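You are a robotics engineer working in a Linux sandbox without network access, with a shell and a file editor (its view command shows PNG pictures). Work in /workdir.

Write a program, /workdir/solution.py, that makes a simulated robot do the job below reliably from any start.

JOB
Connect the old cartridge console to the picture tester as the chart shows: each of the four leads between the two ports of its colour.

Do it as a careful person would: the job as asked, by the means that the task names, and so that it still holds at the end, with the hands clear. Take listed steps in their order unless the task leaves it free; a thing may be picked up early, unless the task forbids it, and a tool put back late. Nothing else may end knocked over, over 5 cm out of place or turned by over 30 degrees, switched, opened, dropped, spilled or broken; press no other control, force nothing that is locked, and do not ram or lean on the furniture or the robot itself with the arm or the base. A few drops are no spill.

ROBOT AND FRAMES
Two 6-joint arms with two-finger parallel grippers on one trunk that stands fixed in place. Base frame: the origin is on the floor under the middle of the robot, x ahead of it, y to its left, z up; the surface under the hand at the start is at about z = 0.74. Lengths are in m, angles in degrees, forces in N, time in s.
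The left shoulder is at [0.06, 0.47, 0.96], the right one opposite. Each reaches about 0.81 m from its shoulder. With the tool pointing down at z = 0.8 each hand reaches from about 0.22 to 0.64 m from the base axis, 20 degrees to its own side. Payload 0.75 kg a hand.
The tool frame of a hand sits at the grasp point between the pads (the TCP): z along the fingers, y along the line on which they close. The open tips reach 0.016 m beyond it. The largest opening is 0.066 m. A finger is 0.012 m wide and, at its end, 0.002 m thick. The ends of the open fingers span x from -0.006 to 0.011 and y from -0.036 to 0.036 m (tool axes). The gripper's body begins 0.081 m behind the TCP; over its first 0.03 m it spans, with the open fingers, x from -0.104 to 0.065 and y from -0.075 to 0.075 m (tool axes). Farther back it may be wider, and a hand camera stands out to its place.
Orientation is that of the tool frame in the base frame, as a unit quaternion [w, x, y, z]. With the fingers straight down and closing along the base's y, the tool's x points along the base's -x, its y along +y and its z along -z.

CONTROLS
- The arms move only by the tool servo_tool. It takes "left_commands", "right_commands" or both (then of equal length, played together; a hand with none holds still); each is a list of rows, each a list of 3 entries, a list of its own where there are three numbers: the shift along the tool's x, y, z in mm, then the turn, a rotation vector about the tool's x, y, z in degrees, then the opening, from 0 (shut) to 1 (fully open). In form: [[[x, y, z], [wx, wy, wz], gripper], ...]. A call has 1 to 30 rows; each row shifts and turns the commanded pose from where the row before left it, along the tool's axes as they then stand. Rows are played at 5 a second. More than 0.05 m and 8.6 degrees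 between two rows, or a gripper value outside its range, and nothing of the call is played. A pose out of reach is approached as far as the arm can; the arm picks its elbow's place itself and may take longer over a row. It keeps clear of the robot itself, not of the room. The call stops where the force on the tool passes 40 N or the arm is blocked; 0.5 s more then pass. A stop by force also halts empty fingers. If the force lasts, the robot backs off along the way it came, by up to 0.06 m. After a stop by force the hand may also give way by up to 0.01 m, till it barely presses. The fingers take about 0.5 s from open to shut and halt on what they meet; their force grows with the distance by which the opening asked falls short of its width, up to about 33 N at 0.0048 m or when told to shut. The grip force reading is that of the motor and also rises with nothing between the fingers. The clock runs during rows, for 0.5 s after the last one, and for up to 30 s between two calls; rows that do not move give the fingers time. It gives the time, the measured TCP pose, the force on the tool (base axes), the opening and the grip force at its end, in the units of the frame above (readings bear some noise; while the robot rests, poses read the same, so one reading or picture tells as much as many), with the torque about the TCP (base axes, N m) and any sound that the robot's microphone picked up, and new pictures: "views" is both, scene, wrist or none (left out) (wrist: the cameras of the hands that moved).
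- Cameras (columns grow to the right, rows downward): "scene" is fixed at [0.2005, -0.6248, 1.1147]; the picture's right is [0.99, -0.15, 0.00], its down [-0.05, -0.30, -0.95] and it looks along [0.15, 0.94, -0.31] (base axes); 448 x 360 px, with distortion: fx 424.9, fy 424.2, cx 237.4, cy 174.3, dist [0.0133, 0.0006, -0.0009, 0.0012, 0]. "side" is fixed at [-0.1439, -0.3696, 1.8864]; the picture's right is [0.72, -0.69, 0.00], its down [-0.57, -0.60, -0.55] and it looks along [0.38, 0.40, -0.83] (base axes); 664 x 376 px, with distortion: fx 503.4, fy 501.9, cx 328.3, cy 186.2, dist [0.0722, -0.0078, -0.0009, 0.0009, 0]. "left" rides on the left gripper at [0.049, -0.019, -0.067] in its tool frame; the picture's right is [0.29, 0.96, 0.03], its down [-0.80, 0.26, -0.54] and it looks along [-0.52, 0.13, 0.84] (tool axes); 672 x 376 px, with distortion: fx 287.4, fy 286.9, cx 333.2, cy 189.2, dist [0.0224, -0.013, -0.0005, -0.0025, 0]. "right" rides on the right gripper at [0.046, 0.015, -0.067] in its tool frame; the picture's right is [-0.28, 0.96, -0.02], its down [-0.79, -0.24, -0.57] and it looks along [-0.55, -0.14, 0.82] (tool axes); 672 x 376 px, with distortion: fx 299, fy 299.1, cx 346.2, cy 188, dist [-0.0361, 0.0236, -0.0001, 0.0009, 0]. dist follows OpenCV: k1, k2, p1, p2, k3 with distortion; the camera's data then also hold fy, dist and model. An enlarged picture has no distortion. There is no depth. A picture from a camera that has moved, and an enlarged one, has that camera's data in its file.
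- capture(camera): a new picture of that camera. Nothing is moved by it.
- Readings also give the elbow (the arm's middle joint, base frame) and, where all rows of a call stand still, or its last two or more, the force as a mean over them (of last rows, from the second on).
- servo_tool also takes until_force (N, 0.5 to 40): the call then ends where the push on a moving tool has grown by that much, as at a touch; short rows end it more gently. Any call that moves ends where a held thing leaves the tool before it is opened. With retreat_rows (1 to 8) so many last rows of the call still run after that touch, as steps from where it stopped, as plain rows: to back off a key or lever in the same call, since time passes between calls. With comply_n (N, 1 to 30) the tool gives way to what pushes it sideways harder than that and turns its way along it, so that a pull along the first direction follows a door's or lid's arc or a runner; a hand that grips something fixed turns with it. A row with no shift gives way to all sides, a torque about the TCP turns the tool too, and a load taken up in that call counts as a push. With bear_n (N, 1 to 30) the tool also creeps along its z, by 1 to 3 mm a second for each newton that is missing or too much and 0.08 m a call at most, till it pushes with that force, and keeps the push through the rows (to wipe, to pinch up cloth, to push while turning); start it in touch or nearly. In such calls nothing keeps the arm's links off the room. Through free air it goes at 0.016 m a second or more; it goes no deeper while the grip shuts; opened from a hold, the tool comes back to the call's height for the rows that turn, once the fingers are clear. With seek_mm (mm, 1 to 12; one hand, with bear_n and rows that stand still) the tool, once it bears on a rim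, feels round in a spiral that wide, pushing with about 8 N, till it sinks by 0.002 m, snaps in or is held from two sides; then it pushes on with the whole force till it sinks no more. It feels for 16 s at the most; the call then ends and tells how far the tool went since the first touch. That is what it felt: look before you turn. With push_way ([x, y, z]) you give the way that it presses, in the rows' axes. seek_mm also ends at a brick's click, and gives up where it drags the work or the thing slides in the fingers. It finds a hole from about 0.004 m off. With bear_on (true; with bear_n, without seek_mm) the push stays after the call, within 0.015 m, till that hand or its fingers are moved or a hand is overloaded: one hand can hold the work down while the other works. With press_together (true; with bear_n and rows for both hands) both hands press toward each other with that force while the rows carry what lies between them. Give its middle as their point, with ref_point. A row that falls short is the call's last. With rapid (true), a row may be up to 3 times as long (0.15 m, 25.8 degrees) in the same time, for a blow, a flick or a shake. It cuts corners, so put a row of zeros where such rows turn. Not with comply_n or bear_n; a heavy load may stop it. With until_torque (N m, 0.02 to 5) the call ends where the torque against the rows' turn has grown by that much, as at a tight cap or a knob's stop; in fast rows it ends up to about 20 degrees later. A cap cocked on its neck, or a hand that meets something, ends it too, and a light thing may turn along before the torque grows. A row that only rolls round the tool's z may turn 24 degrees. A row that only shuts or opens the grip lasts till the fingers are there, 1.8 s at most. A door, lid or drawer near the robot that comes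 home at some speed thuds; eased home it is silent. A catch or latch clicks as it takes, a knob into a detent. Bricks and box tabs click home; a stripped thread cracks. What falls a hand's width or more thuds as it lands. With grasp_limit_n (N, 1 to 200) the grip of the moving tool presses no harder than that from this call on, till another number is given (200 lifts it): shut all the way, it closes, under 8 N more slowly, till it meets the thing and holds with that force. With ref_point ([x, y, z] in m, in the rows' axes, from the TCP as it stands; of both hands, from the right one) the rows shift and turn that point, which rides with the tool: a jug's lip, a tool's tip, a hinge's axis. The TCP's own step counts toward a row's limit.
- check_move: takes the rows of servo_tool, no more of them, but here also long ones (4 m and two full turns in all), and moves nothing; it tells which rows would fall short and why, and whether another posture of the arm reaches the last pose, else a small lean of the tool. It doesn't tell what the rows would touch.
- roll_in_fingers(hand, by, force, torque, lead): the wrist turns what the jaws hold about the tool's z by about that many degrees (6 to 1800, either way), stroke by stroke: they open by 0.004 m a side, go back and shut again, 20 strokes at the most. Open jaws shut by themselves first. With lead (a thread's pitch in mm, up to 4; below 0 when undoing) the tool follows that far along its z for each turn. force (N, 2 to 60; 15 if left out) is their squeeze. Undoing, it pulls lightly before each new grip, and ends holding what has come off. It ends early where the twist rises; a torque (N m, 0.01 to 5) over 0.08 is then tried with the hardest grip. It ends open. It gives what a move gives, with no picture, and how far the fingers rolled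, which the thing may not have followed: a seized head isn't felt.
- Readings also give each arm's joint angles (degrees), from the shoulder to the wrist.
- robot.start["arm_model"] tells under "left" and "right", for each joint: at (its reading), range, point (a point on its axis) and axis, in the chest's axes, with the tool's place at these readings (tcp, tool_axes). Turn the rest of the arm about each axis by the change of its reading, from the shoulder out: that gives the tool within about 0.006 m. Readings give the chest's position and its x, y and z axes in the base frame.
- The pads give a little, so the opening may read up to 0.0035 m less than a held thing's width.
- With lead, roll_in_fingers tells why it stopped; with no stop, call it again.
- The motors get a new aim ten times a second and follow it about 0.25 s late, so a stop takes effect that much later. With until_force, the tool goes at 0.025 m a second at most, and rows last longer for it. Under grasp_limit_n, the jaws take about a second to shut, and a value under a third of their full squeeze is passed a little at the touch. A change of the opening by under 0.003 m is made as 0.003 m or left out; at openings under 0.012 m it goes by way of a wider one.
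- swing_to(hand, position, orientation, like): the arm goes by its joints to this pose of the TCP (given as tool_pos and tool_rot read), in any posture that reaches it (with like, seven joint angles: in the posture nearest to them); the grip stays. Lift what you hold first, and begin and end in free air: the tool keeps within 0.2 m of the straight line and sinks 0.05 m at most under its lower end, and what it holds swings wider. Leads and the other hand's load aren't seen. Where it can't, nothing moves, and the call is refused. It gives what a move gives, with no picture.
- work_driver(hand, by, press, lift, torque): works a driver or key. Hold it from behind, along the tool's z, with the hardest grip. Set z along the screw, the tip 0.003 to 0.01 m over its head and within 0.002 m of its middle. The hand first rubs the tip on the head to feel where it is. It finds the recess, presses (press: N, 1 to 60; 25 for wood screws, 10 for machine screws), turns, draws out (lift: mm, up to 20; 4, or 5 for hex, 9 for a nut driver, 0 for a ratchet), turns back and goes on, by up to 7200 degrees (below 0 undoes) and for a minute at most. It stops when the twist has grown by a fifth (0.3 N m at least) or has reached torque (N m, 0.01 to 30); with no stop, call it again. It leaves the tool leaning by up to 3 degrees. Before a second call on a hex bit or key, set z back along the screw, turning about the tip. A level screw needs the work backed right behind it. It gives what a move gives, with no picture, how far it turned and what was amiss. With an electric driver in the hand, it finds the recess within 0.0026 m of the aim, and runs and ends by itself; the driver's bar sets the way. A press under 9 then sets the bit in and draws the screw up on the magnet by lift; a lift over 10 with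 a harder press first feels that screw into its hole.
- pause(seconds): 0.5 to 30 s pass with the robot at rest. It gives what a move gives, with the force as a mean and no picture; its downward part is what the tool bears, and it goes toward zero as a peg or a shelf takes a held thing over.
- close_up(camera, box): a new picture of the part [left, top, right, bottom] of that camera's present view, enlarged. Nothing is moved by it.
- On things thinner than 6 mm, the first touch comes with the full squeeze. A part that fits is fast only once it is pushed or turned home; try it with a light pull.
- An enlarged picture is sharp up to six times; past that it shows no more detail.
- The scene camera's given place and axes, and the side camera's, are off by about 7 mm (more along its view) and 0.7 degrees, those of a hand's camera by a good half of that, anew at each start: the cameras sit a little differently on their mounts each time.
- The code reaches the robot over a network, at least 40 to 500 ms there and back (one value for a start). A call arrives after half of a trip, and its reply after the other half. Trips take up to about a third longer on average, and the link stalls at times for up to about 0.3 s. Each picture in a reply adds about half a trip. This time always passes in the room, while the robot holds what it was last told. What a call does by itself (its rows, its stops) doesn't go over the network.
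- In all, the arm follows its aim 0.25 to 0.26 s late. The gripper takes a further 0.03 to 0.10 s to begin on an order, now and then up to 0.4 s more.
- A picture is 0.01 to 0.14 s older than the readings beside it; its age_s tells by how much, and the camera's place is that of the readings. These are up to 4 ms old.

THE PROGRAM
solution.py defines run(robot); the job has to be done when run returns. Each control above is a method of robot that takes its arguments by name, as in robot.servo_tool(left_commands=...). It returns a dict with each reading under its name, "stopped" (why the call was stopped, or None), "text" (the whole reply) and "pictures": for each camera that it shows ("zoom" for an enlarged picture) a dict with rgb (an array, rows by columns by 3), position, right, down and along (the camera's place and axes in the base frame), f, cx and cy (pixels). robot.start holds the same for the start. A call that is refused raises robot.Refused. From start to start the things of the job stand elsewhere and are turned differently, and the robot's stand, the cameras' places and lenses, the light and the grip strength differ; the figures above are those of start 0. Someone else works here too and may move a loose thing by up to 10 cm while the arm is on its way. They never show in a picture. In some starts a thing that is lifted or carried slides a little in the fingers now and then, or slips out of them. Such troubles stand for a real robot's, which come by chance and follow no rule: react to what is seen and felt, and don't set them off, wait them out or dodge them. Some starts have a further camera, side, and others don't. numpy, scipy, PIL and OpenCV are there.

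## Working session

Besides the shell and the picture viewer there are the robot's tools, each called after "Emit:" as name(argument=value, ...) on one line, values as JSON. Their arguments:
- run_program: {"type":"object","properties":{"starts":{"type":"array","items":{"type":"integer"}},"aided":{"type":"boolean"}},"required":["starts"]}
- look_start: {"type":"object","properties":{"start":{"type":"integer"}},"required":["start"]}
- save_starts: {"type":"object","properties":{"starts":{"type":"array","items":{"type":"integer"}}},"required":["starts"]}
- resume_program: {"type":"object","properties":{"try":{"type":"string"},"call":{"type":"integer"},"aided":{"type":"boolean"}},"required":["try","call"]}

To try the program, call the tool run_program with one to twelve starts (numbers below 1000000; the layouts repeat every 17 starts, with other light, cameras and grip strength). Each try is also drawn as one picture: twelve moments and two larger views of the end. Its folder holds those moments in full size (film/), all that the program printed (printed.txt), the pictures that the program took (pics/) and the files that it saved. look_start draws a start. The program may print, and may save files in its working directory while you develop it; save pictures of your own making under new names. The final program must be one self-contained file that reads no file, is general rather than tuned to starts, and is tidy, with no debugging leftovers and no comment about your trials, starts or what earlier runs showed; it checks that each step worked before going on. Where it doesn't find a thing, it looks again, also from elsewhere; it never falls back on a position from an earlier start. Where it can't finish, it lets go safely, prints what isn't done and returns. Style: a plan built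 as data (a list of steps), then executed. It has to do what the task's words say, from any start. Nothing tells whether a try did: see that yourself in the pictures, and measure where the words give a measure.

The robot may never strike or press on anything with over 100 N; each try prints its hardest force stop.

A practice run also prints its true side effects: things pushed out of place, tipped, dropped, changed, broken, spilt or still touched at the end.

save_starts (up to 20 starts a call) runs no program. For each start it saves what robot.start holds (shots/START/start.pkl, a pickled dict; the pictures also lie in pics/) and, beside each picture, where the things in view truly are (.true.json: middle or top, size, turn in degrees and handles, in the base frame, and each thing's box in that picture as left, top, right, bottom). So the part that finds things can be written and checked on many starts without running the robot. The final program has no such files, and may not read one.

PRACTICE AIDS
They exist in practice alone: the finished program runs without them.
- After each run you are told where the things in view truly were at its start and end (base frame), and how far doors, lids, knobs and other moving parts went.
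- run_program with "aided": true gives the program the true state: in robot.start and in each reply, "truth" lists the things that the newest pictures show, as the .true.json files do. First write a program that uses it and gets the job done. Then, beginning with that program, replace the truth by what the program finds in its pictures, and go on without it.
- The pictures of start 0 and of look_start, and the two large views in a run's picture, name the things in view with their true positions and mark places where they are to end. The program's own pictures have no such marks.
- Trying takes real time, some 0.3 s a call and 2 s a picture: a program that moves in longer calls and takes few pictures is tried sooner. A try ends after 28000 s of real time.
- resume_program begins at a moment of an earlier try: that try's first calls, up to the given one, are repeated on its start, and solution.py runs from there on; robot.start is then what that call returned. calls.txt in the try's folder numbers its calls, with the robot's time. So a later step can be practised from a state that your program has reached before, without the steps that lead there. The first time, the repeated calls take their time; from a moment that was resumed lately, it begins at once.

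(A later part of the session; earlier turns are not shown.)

```bash
cd /workdir; for d in runs/032*; do echo $d; grep -E 'VAR' $d/out.txt | cut -c1-250; done
```

```text
runs/032_start0
VAR 5 (0, 3, 3) 2/4.9 1/7.1 0/8.6 True depth [9.5 -0.1 -2.0] slip [1.2 1.0 13.2] dev [1. 0. 1.]
VAR   out 14 5/0.0 4/3.9 0/-8.1 dev [-2.  0. -2.]
VAR 5 (0, 0, 4) -0/3.5 5/5.3 True depth [7.1 -0.4 -1.1] slip [0.1 0.3 14.5] dev [-1.  1.  0.]
VAR   out 11 5/3.2 2/2.1 -0/-9.4 dev [-3.  1. -2.]
VAR      raise Setback("the port is not where it was") <run_path>.Setback: the port is not where it was 
runs/032_start4
VAR 5 (0, 3, 3) 2/4.1 1/5.0 4/6.5 2/8.0 True depth [7.3 -0.1 -0.2] slip [0.1 -1.4 103.8] dev [0. 0. 0.]
VAR   out 8 5/3.0 3/1.9 -0/-8.9 dev [0. 1. 0.]
VAR 5 (0, 0, 4) 1/2.8 3/4.1 3/4.5 5/5.3 6/5.5 6/5.6 5/6.0 5/5.8 7/6.9 6/7.3 False depth [9.3 0.6 -1.3] slip [4.6 -3.4 84.2] dev [-1.  0.  0.]
VAR   out 2 -0/7.3 -0/-0.7 dev [-1.  0.  0.]
VAR      raise Setback("the port is not where it was") <run_path>.Setback: the port is not where it was 
```

```bash
cd /workdir && cat mk.sh && wc -l src/* dev/*.py && cat src/a_head.py src/b_vision.py
```

```text
#!/bin/bash
cd /workdir; cat src/a_head.py src/b_vision.py src/c_find.py src/d_hand.py src/e_job.py src/f_run.py src/dv.py src/spy.py ${1:-dev/wrap.py} > solution.py; python3 -m py_compile solution.py
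   211 src/a_head.py
   182 src/b_vision.py
   107 src/c_find.py
   167 src/d_hand.py
    46 src/dv.py
   484 src/e_job.py
    47 src/f_run.py
    74 src/spy.py
    81 dev/base.py
    30 dev/e1.py
    25 dev/e10.py
    10 dev/e11.py
    35 dev/e12.py
    21 dev/e13.py
    23 dev/e14.py
    21 dev/e2.py
    25 dev/e3.py
    23 dev/e4.py
    37 dev/e5.py
    40 dev/e6.py
    26 dev/e7.py
    46 dev/e8.py
    57 dev/e9.py
    13 dev/f1.py
    32 dev/f10.py
    12 dev/f2.py
    20 dev/f3.py
    14 dev/f4.py
    27 dev/f5.py
    14 dev/f6.py
    10 dev/f7.py
    10 dev/f8.py
    37 dev/f9.py
   114 dev/vis.py
     6 dev/wrap.py
  2127 total
"""Connect the cartridge console to the picture tester with the four coloured leads.

The right hand serves the tester and the left hand the console. A hand measures fingertips, plug
and port with its own camera, so the errors of the arm's readings cancel out.
Lengths are in metres unless multiplied by MM.
"""
import re
from collections import namedtuple
from contextlib import suppress
from functools import cache
from itertools import combinations, product

import cv2
import numpy as np
from scipy.spatial.transform import Rotation

MM = 1e-3
X, Y, Z = np.eye(3)

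HAND_FOR = {"tester": "right", "console": "left"}
# Ports along each front panel, in mm to the left of its middle.
PORTS = {"tester": {"white": 72, "red": 32, "yellow": -14, "black": -72},
         "console": {"black": 70, "yellow": 10, "white": -30, "red": -70}}
RING, RING_INSIDE, HOLE, BLACK_RING = 8.52 * MM, 5.38 * MM, 4.68 * MM, 9.02 * MM
PORT_HEIGHT = 35 * MM
# Mixes of R, G and B in which each colour is brighter than its surroundings.
CHANNEL = {"red": (1, -1, 0), "yellow": (.5, .5, -1), "white": (.1, .3, .6), "black": (-.8, -.2, 0)}

# A plug's frame lies at its shoulder, with x along the metal barrel.
RADIUS = 6.03 * MM
BARREL = dict.fromkeys(CHANNEL, 7.85 * MM) | {"black": 9.55 * MM}
PLUG_WIDTH = (7.5 * MM, 11.2 * MM)       # what the gripper may read when shut on a plug
# Distances behind the shoulder, and the plug's radius there.
PROFILE = MM * np.array([[0, 27, 31, 31.5, 41], [6.03, 6.03, 5, 4.1, 2.6]])
# Edges of a fingertip in mm: their two ends, and the side on which the finger is not.
FINGER_EDGES = [((6, 2, 14), (10.8, 10.4, -8), (1, 1, 0)), ((5, 0.7, 16), (-5, 0.7, 16), (0, 0, 1)),
                ((-6.5, 1.3, 14), (-10.3, 1.3, -8), (-1, 0, 0))]

CARTRIDGE, CARTRIDGE_WIDTH = MM * np.array([74, 0, 55]), (10 * MM, 21 * MM)
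HITCH = 36 * MM          # how far off its middle the cartridge may be gripped
SWIVEL = 0.007           # pulled by d at a hitch h, the console turns by about d * h / SWIVEL radians

SURFACE = 0.74       # rough height of the table, good enough to aim a camera
TILT = 35            # lean of the hand over a plug, at which its camera sees the port
ABOVE_PORT = (-30, 0, 70)
HOLDING_SPOTS = [(35, 72), (50, 72), (65, 80), (25, 85), (35, 45), (35, 15)]     # mm behind the panel and inward
HOLDING_FORCE = (-6, 0, -25)
PRESSING_RESERVE = 3     # degrees by which a soft joint has to be sent on in order to press
MOUTH_SPOTS = [(0, -0.5), (0, -0.5), (0, -2), (0, 1)]      # where to try for a port's mouth, in mm from where it is seen
PLUG_OPENING = 0.36
TRAVEL_HEIGHT = 0.86
TRIES, ROUNDS = 2, 2


class Setback(Exception):
    """A step did not work out and may be tried again."""


# ---------------------------------------------------------------- geometry

def unit(v):
    return v / np.linalg.norm(v, axis=-1, keepdims=True)


def rotation(vector):
    return cv2.Rodrigues(np.array(vector, float))[0]


def turn(axis, degrees):
    return rotation(axis * np.radians(degrees))


def rotation_vector(R):
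    return Rotation.from_matrix(R).as_rotvec()


def angle_about(axis, a, b):
    """The turn about axis, in radians, that carries direction a to direction b."""
    return np.arctan2(axis @ np.cross(a, b), a @ b - (a @ axis) * (b @ axis))


class Pose:
    """A frame: its origin p and its axes, the columns of R."""

    def __init__(self, p=(0, 0, 0), R=np.eye(3)):
        self.p, self.R = np.array(p, float), R

    def __matmul__(self, other):
        return Pose(self.at(other.p), self.R @ other.R)

    def at(self, points):
        return self.p + np.asarray(points) @ self.R.T

    def local(self, points):
        return (np.asarray(points) - self.p) @ self.R

    def inverse(self):
        return Pose(-self.p @ self.R, self.R.T)

    def moved(self, shift, spin=(0, 0, 0)):
        return Pose(self.p + shift, rotation(spin) @ self.R)

    def way_to(self, other):
        return np.r_[other.p - self.p, rotation_vector(other.R @ self.R.T)]

    def level(self):
        """The upright frame with the same origin and heading."""
        return Pose(self.p, rotation(Z * angle_about(Z, X, self.R[:, 0])))


class Chain:
    """Kinematics of one arm, with the elbow up. bend, 1 or -1, is the way in which the wrist is bent."""

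    JOINTS = [0, 1, 3, 4, 5, 6]

    def __init__(self, model, chest):
        self.home = np.radians(model["at"])[self.JOINTS]
        self.limits = np.array(model["range"])[self.JOINTS]
        self.axes = unit(np.array(model["axis"], float)[self.JOINTS])
        self.points = np.array(model["point"])[self.JOINTS] + chest
        self.tool = Pose(model["tcp"] + chest, rotation(rotation_vector(np.transpose(model["tool_axes"]))))
        self.zero = self.posture(np.zeros(6))

    def posture(self, q):
        """The tool's pose, the joints' axes and a point on each."""
        link, axes, points = Pose(), [], []
        for axis, point, angle in zip(self.axes, self.points, q - self.home):
            axes.append(link.R @ axis)
            points.append(link.at(point))
            R = rotation(axis * angle)
            link = link @ Pose(point - R @ point, R)
        return link @ self.tool, np.array(axes), np.array(points)

    def pose(self, q):
        return self.posture(q)[0]

    def jacobian(self, q, point):
        """Shift and turn of a point of the tool for each radian of each joint."""
        tool, axes, points = self.posture(q)
        return np.c_[np.cross(axes, tool.at(point) - points), axes].T

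    def joints(self, pose, bend):
        """Joint angles for a pose; beyond reach, those of the stretched arm."""
        tool, axes, (base, shoulder, elbow, _, wrist, _) = self.zero
        goal = pose.at(tool.local(wrist))
        q = np.zeros(6)
        q[0] = angle_about(axes[0], wrist - base, goal - base)
        span = rotation(-axes[0] * q[0]) @ (goal - base) + base - shoulder
        upper, fore = elbow - shoulder, wrist - elbow
        cosine = (span @ span - upper @ upper - fore @ fore) / (2 * np.linalg.norm(upper) * np.linalg.norm(fore))
        q[2] = np.arccos(np.clip(cosine, -1, 1)) - angle_about(axes[2], upper, fore)
        q[1] = angle_about(axes[1], upper + rotation(axes[2] * q[2]) @ fore, span)
        rest = pose.R @ tool.R.T
        for axis, angle in zip(axes[:3], q):
            rest = rotation(-axis * angle) @ rest
        q[4] = bend * np.arccos(np.clip(axes[5] @ rest @ axes[5], -1, 1))
        q[3] = angle_about(axes[3], rotation(axes[4] * q[4]) @ axes[5], rest @ axes[5])
        rest = rotation(-axes[4] * q[4]) @ rotation(-axes[3] * q[3]) @ rest
        q[5] = angle_about(axes[5], axes[4], rest @ axes[4])
        return q

    def within_reach(self, pose):
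        tool, _, (_, shoulder, _, _, wrist, _) = self.zero
        return np.linalg.norm(pose.at(tool.local(wrist)) - shoulder) < np.linalg.norm(wrist - shoulder)

    def leeway(self, way, bends=(1, -1), reserve=0):
        """Degrees left, on a way through poses, to a joint's limit, a straight elbow or a straight wrist."""
        def left(bend):
            q = np.degrees(np.unwrap([self.joints(pose, bend) for pose in way], axis=0))
            room = np.minimum(q - self.limits[:, 0], self.limits[:, 1] - reserve - q)
            room[:, [3, 5]] *= np.abs(np.sin(np.radians(q[:, [4]])))
            return min(room.min(), q[:, 2].min() - 20, np.abs(q[:, 4]).min() - 6)
        return max(map(left, bends))


# Boxes round the parts of a hand in the tool frame: three for the fingers, then rail, camera, motor and wrist.
HAND_BOXES = MM * np.array([[(-6, -15, -15), (6, 15, 16)], [(-17, -26, -45), (17, 26, -15)],
                            [(-27, -38, -67), (27, 38, -45)], [(-30, -76, -95), (30, 76, -67)],
                            [(30, -30, -105), (69, 30, -64)], [(-108, -25, -130), (-30, 25, -92)],
                            [(-35, -40, -240), (35, 40, -95)]])
HAND_POINTS = np.array([point for box in HAND_BOXES for point in
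                        product(*(np.linspace(low, high, int((high - low) / 0.04) + 2) for low, high in box.T))])
FINGERTIP = Pose(Z * 16 * MM)
ROBOT_PLATE = np.array([[(-1, -1, 0), (0.18, 1, 0.838)]])
# Boxes in the frame of a device's panel: its body first, then the chart behind it and the cartridge.
CHART = [(160, -110, -100), (300, 110, 250)]
BOXES = {"tester": MM * np.array([[(0, -107, -100), (103, 107, 48)], CHART]),
         "console": MM * np.array([[(0, -107, -100), (103, 107, 27)], CHART, [(66, -49, 0), (82, 49, 57)]])}
RIM = MM * np.array([*product((0, 51, 103), (-107, 107), (0,))])
PLUG_BOX = MM * np.array([[(-45, -3, -100), (0, 3, 3)]])


def distance(points, boxes):
    """The least distance between points and boxes, negative if a point is inside."""
    beyond = np.maximum(boxes[:, :1] - points, points - boxes[:, 1:])
    return np.min(np.linalg.norm(np.maximum(beyond, 0), axis=-1) + np.minimum(beyond.max(-1), 0))


def facing(heading, tilt):
    """The tool's axes with its camera side toward the heading and its fingers tilted that way."""
    return turn(Z, heading) @ turn(Y, -tilt) @ turn(X, 180)


def grip_pose(tilt, roll=0, flip=0):
    """The tool's pose in the frame of a plug that it takes from the table."""
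    R = facing(0, tilt) @ turn(Z, flip)
    corners = MM * np.array([[-6, 0, 16], [6, 0, 16]]) @ R.T
    place = [-10 * MM - corners[:, 0].max(), 0, -RADIUS - corners[:, 2].min()]
    return Pose(R=turn(X, roll)) @ Pose(place, R)


# ---------------------------------------------------------------- fitting outlines to pictures

Edge = namedtuple("Edge", "colour points along outward")
Fit = namedtuple("Fit", "pose share count")


class Picture:
    """An undistorted picture, with the camera's place corrected by mount (camera axes)."""

    def __init__(self, shot, mount):
        self.rgb = shot["rgb"].astype(np.float32)
        self.size = np.array(self.rgb.shape[1::-1])
        self.f, self.centre = shot["f"], np.array([shot["cx"], shot["cy"]])
        R = rotation(rotation_vector(np.c_[shot["right"], shot["down"], shot["along"]]))
        self.camera = Pose(shot["position"] + R @ mount, R)
        self.clear = np.pad(np.ones(self.size[::-1] - 6, np.float32), 3)
        self.gradients = {}

    def project(self, points):
        local = self.camera.local(points)
        return local[..., :2] / np.maximum(local[..., 2:], MM) * self.f + self.centre

    def hide(self, points):
        """Disregard the part of the picture that a convex thing covers."""
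        corners = np.clip(self.project(points), -5000, 5000).round().astype(np.int32)
        cv2.fillConvexPoly(self.clear, cv2.convexHull(corners), 0)

    def sees(self, points):
        pixels = self.project(points)
        return sample(self.clear, pixels.reshape(-1, *pixels.shape[-2:])).reshape(pixels.shape[:-1]) == 1

    def gradient(self, colour, blur):
        """The gradient of a colour's channel without smooth shading, in units of the picture's noise."""
        if (colour, blur) not in self.gradients:
            channel = self.rgb @ np.float32(CHANNEL[colour])
            band = cv2.GaussianBlur(channel, (0, 0), blur) - cv2.GaussianBlur(channel, (0, 0), 3 * blur)
            slope = np.dstack(np.gradient(band)[::-1])
            self.gradients[colour, blur] = slope / (3 * np.median(np.linalg.norm(slope, axis=2)) + 0.3 / blur)
        return self.gradients[colour, blur]

    def direction(self, colour, blur):
        """The gradient's direction, fading out where there is no edge."""
        slope = self.gradient(colour, blur)
        return slope / np.sqrt(1 + np.sum(slope ** 2, 2, keepdims=True))

    def trace(self, edge):
        """An edge's pixels and its outward normals there."""
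        pixels = self.project(edge.points)
        normals = unit(self.project(edge.points + edge.along * 1e-4) - pixels)[..., ::-1] * (1, -1)
        outward = self.project(edge.points + edge.outward * 1e-4) - pixels
        return pixels, normals * np.sign(np.sum(normals * outward, -1, keepdims=True))


def sample(image, pixels, interpolation=cv2.INTER_LINEAR):
    return cv2.remap(image, pixels.astype(np.float32), None, interpolation)


def panel_outline(device, plugged):
    """The rings round the ports, less what the plugs in them hide. A panel's frame has x into the device and z up."""
    angles = np.linspace(0, 2 * np.pi, 48, endpoint=False)[:, None]

    def edges(pose, eye):
        for colour, place in PORTS[device].items():
            middle = pose.at(Y * place * MM)
            side = unit(np.cross(pose.R[:, 0], eye - middle))
            outward = np.cos(angles) * side + np.sin(angles) * np.cross(side, pose.R[:, 0])
            along = np.roll(outward, 12, 0)
            part = slice(25 if colour in plugged else 48)
            radius = BLACK_RING if colour == "black" else RING
            yield Edge(colour, middle + outward[part] * radius, along[part], outward[part])
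            if colour != "black" and colour not in plugged:
                radius = HOLE if colour == "white" else RING_INSIDE
                yield Edge(colour, middle + outward[::2] * radius, along[::2], -outward[::2])
    return edges


def plug_outline(colour, length):
    """A plug's shoulder and so much of its two sides."""
    behind = np.linspace(1.5 * MM, length, 24)[:, None]
    radius = np.interp(behind, *PROFILE)
    angles = np.radians(np.linspace(-60, 60, 17))[:, None]

    def edges(pose, eye):
        axis = pose.R[:, 0]
        side = np.cross(axis, eye - pose.p)
        sine = radius / np.linalg.norm(side)
        side = unit(side)
        top = np.cross(side, axis)
        for sign in (1, -1):
            outward = sign * side * np.sqrt(1 - sine ** 2) + top * sine
            yield Edge(colour, pose.p - behind * axis + radius * outward, axis, outward)
        yield Edge(colour, pose.p + (RADIUS - 0.4 * MM) * (np.cos(angles) * top + np.sin(angles) * side),
                   np.cos(angles) * side - np.sin(angles) * top, axis)
    return edges


def finger_outline(width):
    """The ends of both fingers, in the tool frame."""
    def edges(pose, eye):
        for sign in (1, -1):
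            for start, end, outward in FINGER_EDGES:
                line = np.linspace(start, end, 16) * MM + Y * width / 2
                points = pose.at(line * (1, sign, 1))
                yield Edge("black", points, unit(points[1] - points[0]), pose.R @ np.multiply(outward, (1, sign, 1)))
    return edges


def finger_hulls(width):
    """Corners of each finger in the tool frame."""
    finger = MM * np.array([(6.5, 0, 16.5), (6.5, 2, 16.5), (-6.5, 0, 16.5), (20, 0, -45), (20, 25, -45),
                            (-17, 0, -45), (-17, 25, -45)]) + Y * width / 2
    return finger, finger * (1, -1, 1)


def plug_hull(length):
    """Points round so much of a plug, in its frame."""
    rim = np.array([turn(X, degrees) @ Y for degrees in range(0, 360, 20)])
    return np.vstack([rim * 4.5 * MM + X * 6 * MM, rim * 6.4 * MM, rim * 6.4 * MM - X * length])


def agreement(picture, edge, shifts=np.zeros((1, 2)), blur=1.5):
    """How well the picture's gradients match an edge, for each shift in pixels."""
    pixels, normals = picture.trace(edge)
    found = sample(picture.direction(edge.colour, blur), pixels[:, None] + shifts)
    return -np.einsum("psk,pk->s", found, normals)


def search(picture, outline, guess, reach, scales=(1,), turns=(0,)):
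    """The guess, shifted by up to reach, scaled and turned in the picture so that it matches best."""
    camera = picture.camera
    sight = guess.p - camera.p
    pixel = sight @ camera.R[:, 2] / picture.f
    blur = max(1.5, round(reach / pixel / 25))
    steps = np.linspace(-1, 1, int(reach / pixel / blur) * 2 + 1) * reach / pixel
    shifts = np.array(list(product(steps, steps)))
    matches = []
    for scale, degrees in product(scales, turns):
        pose = Pose(camera.p + sight * scale, turn(unit(sight), degrees) @ guess.R)
        scores = sum(agreement(picture, edge, shifts, blur) for edge in outline(pose, camera.p))
        matches.append((scores.max(), pose.moved(camera.R[:, :2] @ shifts[scores.argmax()] * pixel * scale)))
    return max(matches, key=lambda match: match[0])[1]


def nearest_edges(picture, edge, reach, blur):
    """Where the picture has an edge near each point of the given one, its normal and its weight."""
    pixels, normals = picture.trace(edge)
    steps = np.arange(-reach - 0.5, reach + 0.51, 0.5)
    slopes = sample(picture.gradient(edge.colour, blur), pixels[:, None] + steps[:, None] * normals[:, None],
                    cv2.INTER_CUBIC)
    fall = -np.einsum("psk,pk->ps", slopes, normals)
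    square = fall > 0.85 * np.linalg.norm(slopes, axis=2)
    peaks = (fall[:, 1:-1] >= fall[:, :-2]) & (fall[:, 1:-1] > fall[:, 2:]) & square[:, 1:-1]
    best = np.argmax(fall[:, 1:-1] * peaks * np.exp(-0.5 * (steps[1:-1] / reach) ** 2), 1) + 1
    before, peak, after = (fall[np.arange(len(fall)), best + i] for i in (-1, 0, 1))
    offsets = steps[best] + np.clip(0.25 * (before - after) / np.minimum(before - 2 * peak + after, -1e-6), -1, 1)
    return pixels + offsets[:, None] * normals, normals, np.clip(peak - 0.6, 0, 1) * peaks.any(1)


def refine(picture, outline, pose, guess, spread):
    """Fit an outline to the edges near it. spread is how far the pose may lie from the guess."""
    eye = picture.camera.p

    def points(pose):
        return np.vstack([edge.points for edge in outline(pose, eye)])

    def errors(pose):
        return np.r_[np.sum((picture.project(points(pose)) - found) * normals, 1), guess.way_to(pose) / spread]

    enlarged = np.linalg.norm(pose.p - eye) / picture.f < 0.17 * MM
    for reach, blur in [(9, 2)] * int(enlarged) + [(4, 1.5), (2.5, 1), (2, 1)]:
        parts = [nearest_edges(picture, edge, reach, blur) for edge in outline(pose, eye)]
        found, normals, weights = map(np.concatenate, zip(*parts))
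        visible = picture.sees(points(pose))
        for tolerance in reach / np.arange(1, 5):
            error = errors(pose)
            J = np.array([errors(pose.moved(step[:3], step[3:])) - error for step in np.eye(6) * 1e-6]) / 1e-6
            trust = np.r_[weights * visible / (1 + (error[:-6] / tolerance) ** 2) ** 2, np.ones(6)]
            pose = pose.moved(*np.split(-np.linalg.solve(J * trust @ J.T, J * trust @ error), 2))
    good = visible & (weights > 0.3) & (np.abs(errors(pose)[:-6]) < 1.5)
    DBG.update(xy=picture.project(points(pose)), good=good, visible=visible, err=errors(pose)[:-6], found=found, normals=normals)  #DEV
    return Fit(pose, good.sum() / max(visible.sum(), 1), good.sum())
```

```bash
cd /workdir && cat src/c_find.py
```

```text
# ---------------------------------------------------------------- finding things

def level_grid(centre, reach, step):
    line = np.arange(-round(reach / step), round(reach / step) + 1) * step
    return centre + line[:, None, None] * X + line[None, :, None] * Y


def peaks(scores, count):
    """Rows and columns of the highest local maxima."""
    places = np.argwhere((scores >= cv2.dilate(scores, np.ones((9, 9)))) & (scores > 0))
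    return sorted(map(tuple, places), key=lambda place: -scores[place])[:count]


def find_fingers(picture, tool, width):
    outline = finger_outline(width)
    start = search(picture, outline, tool, 12 * MM, np.arange(0.85, 1.16, 0.03))
    fit = refine(picture, outline, start, tool, np.repeat([0.02, 0.005], 3))
    return fit.pose if fit.share > 0.65 else None


def find_panel(picture, device, plugged, guess, reach):
    """A device's front panel: pairs of rings suggest poses, and all four rings confirm one."""
    eye, outline = picture.camera.p, panel_outline(device, plugged)
    pixel = picture.camera.local(guess.p)[2] / picture.f
    blur = max(1, round(MM / pixel))
    grid = level_grid(guess.p, reach + 0.075, 1.2 * MM)
    matches = dict.fromkeys(CHANNEL, 0)
    for edge in outline(guess, eye):
        ring = edge._replace(points=edge.points - guess.R[:, 1] * PORTS[device][edge.colour] * MM)
        for point, normal in zip(ring.points[::2], picture.trace(ring)[1][::2]):
            found = sample(picture.direction(edge.colour, blur), picture.project(grid + point - guess.p))
            matches[edge.colour] -= found @ normal
    rings = [(PORTS[device][colour] * MM, grid[place]) for colour in matches for place in peaks(matches[colour], 12)]
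    poses = []
    for (first, a), (second, b) in combinations(rings, 2):
        if first != second:
            across = (b - a) / (second - first)
            scale = np.linalg.norm(across)
            if abs(scale - 1) < 0.2 and across[1] > 0.6 * scale:
                poses.append(Pose(eye + (a - first * across - eye) / scale, rotation(Z * angle_about(Z, Y, across))))
    poses.sort(key=lambda pose: -sum(agreement(picture, edge, blur=blur + 0.5)[0] for edge in outline(pose, eye)))
    fits = [refine(picture, outline, pose, pose, np.repeat([0.03, 0.04], 3)) for pose in poses[:4]]
    DBG.update(fits=fits)  #DEV
    fits = [fit for fit in fits if fit.share > 0.68 and fit.count > 60]
    return max(fits, key=lambda fit: fit.count).pose if fits else None


def top_view(picture, grid):
    """The colours at the points of a level millimetre grid, and those of the ground round them."""
    rgb = sample(picture.rgb, np.clip(picture.project(grid), 0, picture.size - 1))
    return rgb, cv2.medianBlur(rgb.astype(np.uint8), 45)


def likeness(colour, rgb, ground):
    """From 0 to 1, how much pixels look like this colour on this ground."""
    red, green, blue = np.moveaxis(np.log((rgb + 8) / (ground + 8.0)), -1, 0)
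    value = {"red": (red - green) / 0.7, "yellow": (green - blue) / 0.6, "white": blue / 0.3, "black": -red / 0.5}
    return np.clip(2 * value[colour] - 0.7, 0, 1)


def find_plug(picture, colour, centre, reach):
    """A plug that lies on the table within reach of centre."""
    grid = level_grid(centre, reach + 0.04, MM)
    rgb, ground = top_view(picture, grid)
    like = np.where(picture.sees(grid), likeness(colour, rgb, ground), 0.3).astype(np.float32)
    border = cv2.morphologyEx(np.log(ground + np.float32(8)), cv2.MORPH_GRADIENT, np.ones((15, 15))).max(2)
    headings = [turn(Z, degrees) for degrees in range(0, 360, 10)]
    scores = []
    for R in headings:
        ahead, aside, _ = np.moveaxis(level_grid(np.zeros(3), 0.045, MM) @ R / MM, -1, 0)
        parts = [(0.85, -30, 0, 0, 5), (0.15, -45, -32, 0, 1.5),
                 (-0.5, -30, 0, 8, 11), (-0.3, 1, 18, 0, 6), (-0.3, -45, -36, 4, 8)]
        kernel = 0
        for weight, back, front, inner, outer in parts:
            inside = (ahead > back) & (ahead < front) & (np.abs(aside) >= inner) & (np.abs(aside) < outer)
            kernel = kernel + weight * inside / inside.sum()
        scores.append(cv2.filter2D(like, -1, kernel))
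    best = (np.max(scores, 0) - np.clip(border - 0.15, 0, 0.12)) * picture.sees(grid)
    outline, fits = plug_outline(colour, 38 * MM), []
    for place in peaks(best - 0.5, 4):
        guess = Pose(grid[place], headings[np.argmax([score[place] for score in scores])])
        start = search(picture, outline, guess, 8 * MM, (0.88, 0.94, 1, 1.06, 1.12), (-5, 0, 5))
        fit = refine(picture, outline, start, guess, np.array([0.02, 0.02, 0.008, 0.03, 0.03, 0.3]))
        fits.append((fit.count / 100 + best[place], fit.pose, fit.count, best[place], dict(DBG)))
    DBG.update(fits=fits)  #DEV
    fits = [fit for fit in fits if fit[0] > 1.15]
    return max(fits, key=lambda fit: fit[0])[1] if fits else None


def bare_places(picture, colour, centre):
    """Poses near centre where a plug would lie on the table clear of the other leads."""
    grid = level_grid(centre, 0.2, MM)
    rgb, ground = top_view(picture, grid)
    tint = np.diff(np.log(ground + 8.0), axis=2)
    off_table = np.abs(tint - np.median(tint[170:230, 170:230], (0, 1))).sum(2) > 0.15
    leads = np.max([likeness(other, rgb, ground) for other in CHANNEL if other != colour], 0) > 0.6
    taken = np.float32(leads | off_table | ~picture.sees(grid))
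    for degrees in range(-120, 121, 20):
        R = turn(Z, degrees)
        ahead, aside, _ = np.moveaxis(level_grid(np.zeros(3), 0.045, MM) @ R / MM, -1, 0)
        footprint = (np.abs(ahead + 15) < 26) & (np.abs(aside) < 18)
        clutter = cv2.filter2D(taken, -1, footprint / footprint.sum())
        for place, share in zip(grid[40:-40:8, 40:-40:8].reshape(-1, 3), clutter[40:-40:8, 40:-40:8].ravel()):
            if share < 0.2:
                yield Pose(place, R), share
```

```bash
cd /workdir && cat src/d_hand.py src/f_run.py
```

```text
# ---------------------------------------------------------------- moving a hand

def raised(pose):
    """The pose, lifted if need be till the gripper clears the devices and the robot's plate."""
    return pose.moved(Z * max(0, TRAVEL_HEIGHT - pose.at(HAND_POINTS)[:, 2].min()))


class Hand:
    """One arm with its gripper and camera. aim is the commanded pose, pose the measured one."""

    STIFFNESS = np.array([64, 240, 250, 62, 110, 8])                # N m / rad
    PLAY = np.radians([0.15, 0.55, 0.35, 0.2, 0.2, 0.2])            # lag of a joint from friction

    def __init__(self, robot, side):
        self.robot, self.side = robot, side
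        self.outward = 1 if side == "left" else -1
        self.chain = Chain(robot.start["arm_model"][side], np.array(robot.start["chest position"]))
        self.mount = np.zeros(3)
        self.opening = 1.0
        self.sounds = ""
        self.lag = np.zeros(6)
        self.read(robot.start)
        self.aim = self.pose
        self.view = Picture(robot.start["pictures"][side], self.mount)
        self.view.camera = self.pose.inverse() @ self.view.camera

    def read(self, reply):
        w, *xyz = reply[self.side + "_tool_rot"]
        self.pose = Pose(reply[self.side + "_tool_pos"], Rotation.from_quat([*xyz, w]).as_matrix())
        self.q = np.radians(reply[self.side + "_joint angles"])[Chain.JOINTS]
        self.force = np.array(reply[self.side + "_contact_force"])
        self.width = reply[self.side + "_gripper_width"]
        self.sounds += str(reply.get("heard") or "")

    def aimed_joints(self):
        return self.chain.joints(self.aim, np.copysign(1, self.q[4]))

    def play(self, poses):
        """Pass through the poses, one row each."""
        for first in range(0, len(poses), 30):
            rows = []
            for pose in poses[first:first + 30]:
                step = self.aim.inverse() @ pose
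                shift, spin = np.round(step.p / MM, 1), np.round(np.degrees(rotation_vector(step.R)), 2)
                rows.append([shift.tolist(), spin.tolist(), self.opening])
                before = self.aimed_joints()
                self.aim = self.aim @ Pose(shift * MM, rotation(np.radians(spin)))
                self.lag = np.clip(self.lag + self.aimed_joints() - before, -self.PLAY, self.PLAY)
            reply = self.robot.servo_tool(**{self.side + "_commands": rows})
            self.read(reply)
            if reply["stopped"]:
                self.aim = self.pose
                raise Setback(reply["stopped"])
            if any(float(gap) > 0.01 for gap in re.findall(r"short by ([\d.]+) m", reply["text"])):
                raise Setback(f"the {self.side} arm cannot get there")

    def glide(self, goal, pace=0.025, rest=0):
        way = self.aim.way_to(goal)
        count = int(max(np.linalg.norm(way[:3]) / pace, np.linalg.norm(way[3:]) / 0.12)) + 1
        self.play([self.aim.moved(*np.split(way * (i + 1) / count, 2)) for i in range(count)] + [goal] * rest)

    def reaches(self, goal, *then):
        return self.chain.leeway([raised(goal), goal, *then]) > 6

    def travel(self, goal, *then):
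        """Go up, across and down, in a posture from which the poses that follow can be reached."""
        bend = max((1, -1), key=lambda bend: min(15, self.chain.leeway([raised(goal), goal, *then], [bend])))
        if raised(self.aim).p[2] > self.aim.p[2] + 0.005:
            self.glide(raised(self.aim))
        end = self.chain.joints(raised(goal), bend)
        for q in np.linspace(self.q, end, int(np.abs(end - self.q)[:5].max() / 0.6) + 2)[1:]:
            pose = raised(self.chain.pose(q))
            *xyz, w = Rotation.from_matrix(pose.R).as_quat().tolist()
            reply = self.robot.swing_to(hand=self.side, position=pose.p.tolist(), orientation=[w, *xyz],
                                        like=np.insert(np.degrees(q), 2, 0).tolist())
            self.lag = np.clip(q - self.q, -self.PLAY, self.PLAY)
            self.read(reply)
            self.aim = self.pose if reply["stopped"] else pose
            if reply["stopped"]:
                raise Setback(reply["stopped"])
        if self.aim.p[2] > goal.p[2] + 0.002:
            self.glide(goal)

    def nudge(self, point, way, pace=0.025):
        """Shift and turn a point of the tool by a little, taking up the joints' play."""
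        q = self.aimed_joints()
        weights = np.repeat([1 / (0.15 * MM), 1 / np.radians(0.7)], 3)
        J = self.chain.jacobian(q, point) * weights[:, None]
        step = np.linalg.solve(J.T @ J + np.diag(0.02 / self.PLAY ** 2), J.T @ (way * weights))
        step += (np.sign(step) * self.PLAY - self.lag) * np.minimum(1, np.abs(step) / np.radians(0.1))
        self.turn_joints(step, pace)

    def press(self, point, force):
        """Bring the force with which a point of the tool presses most of the way to the given one."""
        self.turn_joints(0.7 * (force + self.force) @ self.chain.jacobian(self.q, point)[:3] / self.STIFFNESS)

    def turn_joints(self, step, pace=0.025):
        q = self.aimed_joints()
        end = np.clip(q + step, *np.radians(self.chain.limits + (0.5, -0.5)).T)
        self.glide(self.aim.moved(*np.split(self.chain.pose(q).way_to(self.chain.pose(end)), 2)), pace)

    def settle(self, goal, part=Pose(), within=2 * MM, tries=5):
        """Bring a part of the tool to the goal by the readings; within may differ along the goal's axes."""
        for _ in range(tries):
            way = (self.pose @ part).way_to(goal)
            if np.linalg.norm(way[:3] @ goal.R / within) < 1 and np.linalg.norm(way[3:]) < np.radians(1.5):
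                return
            self.nudge(part.p, way)

    def touch_down(self, goal, doubt=0.016):
        """Sink toward the goal, whose height is in doubt, till the fingers meet something."""
        self.settle(goal.moved(Z * doubt), within=doubt / 8)
        forces = []
        while self.pose.p[2] > goal.p[2] - doubt and len(forces) < 25:
            before = self.pose.p[2]
            way = self.pose.way_to(goal)
            way[2] = -3 * MM
            self.nudge(np.zeros(3), way)
            forces.append(self.force[2])
            say('     sink', mm(self.pose.p - goal.p), ff(self.force, 0))  #DEV
            if before - self.pose.p[2] < 1.2 * MM and forces[-1] > min(forces) + 6:
                return
        raise Setback("the fingers do not meet anything")

    def grip(self, opening):
        self.opening = opening
        self.play([self.aim])

    def shoot(self, points=None):
        """A picture, enlarged to show just these points."""
        low, high = np.zeros(2), self.view.size
        if points is not None:
            pixels = self.view.project(self.pose.local(points))
            low = np.clip(pixels.min(0), 0, self.view.size - 64)
            high = np.clip(pixels.max(0), low + 64, self.view.size)
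        reply = self.robot.close_up(camera=self.side, box=[int(value) for value in (*low, *high)])
        return Picture(reply["pictures"]["zoom"], self.mount)

    def look(self, points=None):
        picture = self.shoot(points)
        for finger in finger_hulls(self.width):
            picture.hide(self.pose.at(finger))
        return picture

    def calibrate(self):
        """Tell from the fingertips how the camera sits on its bracket."""
        picture = self.shoot()
        fingers = find_fingers(picture, self.pose, self.width)
        if fingers:
            self.mount = (self.pose.p - fingers.p) @ picture.camera.R
            self.view.camera.p = self.view.camera.at(self.mount)

    def watch(self, point, distance, heading, tilt):
        """Go where the camera has the point between the fingertips, leaning as nearly so as it can."""
        spot = self.view.camera.p + unit(15 * MM * (X + Z) - self.view.camera.p) * distance
        for less, swerve in product((0, 10, 20, 30), (0, 25, -25, 50, -50)):
            pose = raised(Pose(point, facing(heading + swerve, tilt - less)) @ Pose(-spot))
            if self.reaches(pose):
                return self.travel(pose)
        raise Setback("no place to look from")

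    def park(self):
        place = Pose([0.34, 0.52 * self.outward, 0.98], facing(90 * self.outward, 0))
        if np.linalg.norm(self.aim.way_to(place)) > 0.01:
            self.travel(place)


# ---------------------------------------------------------------- the plan

Step = namedtuple("Step", "action station colour", defaults=[None])


def execute(robot, plan):
    for action, station, colour in plan:
        for _ in range(TRIES):
            TAG[0] = f"{station.device} {colour or action.__name__}"; say('==', TAG[0], 't=%.0f' % robot.t)  #DEV
            try:
                action(station, colour) if colour else action(station)
                break
            except (Setback, robot.Refused) as trouble:
                print(f"{action.__name__} {station.device} {colour or ''}: {trouble}")
                say(f'  #{robot.n} SETBACK', trouble)  #DEV
                station.recover()


def connections(station):
    """The plugs still to go in. Those right before the panel come first, as other leads will cover that place."""
    def remoteness(colour):
        plug = station.lying.get(colour)
        return np.linalg.norm(plug.p - station.panel.at(X * -0.02)) if plug else np.inf

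    return [Step(Station.connect, station, colour) for colour in sorted(CHANNEL, key=remoteness)
            if colour not in station.seated]


def wiring_plan(tester, console):
    plan = connections(console)
    if plan:
        plan = [Step(Station.draw_near, console), *plan, Step(Station.put_back, console)]
    plan += connections(tester)
    return plan and plan + [Step(Station.inspect, tester), Step(Station.inspect, console)]


def run(robot):
    stations = tester, console = [Station(robot, device) for device in HAND_FOR]
    tester.other, console.other = console, tester
    execute(robot, [Step(Station.explore, station) for station in stations])
    if tester.panel and console.panel:
        execute(robot, [Step(Station.count_plugs, station) for station in stations])
        for _ in range(ROUNDS):
            execute(robot, wiring_plan(tester, console))
    execute(robot, [Step(Station.withdraw, station) for station in stations])
    for step in connections(tester) + connections(console):
        print(f"Not done: the {step.colour} lead is not connected to the {step.station.device}.")
```

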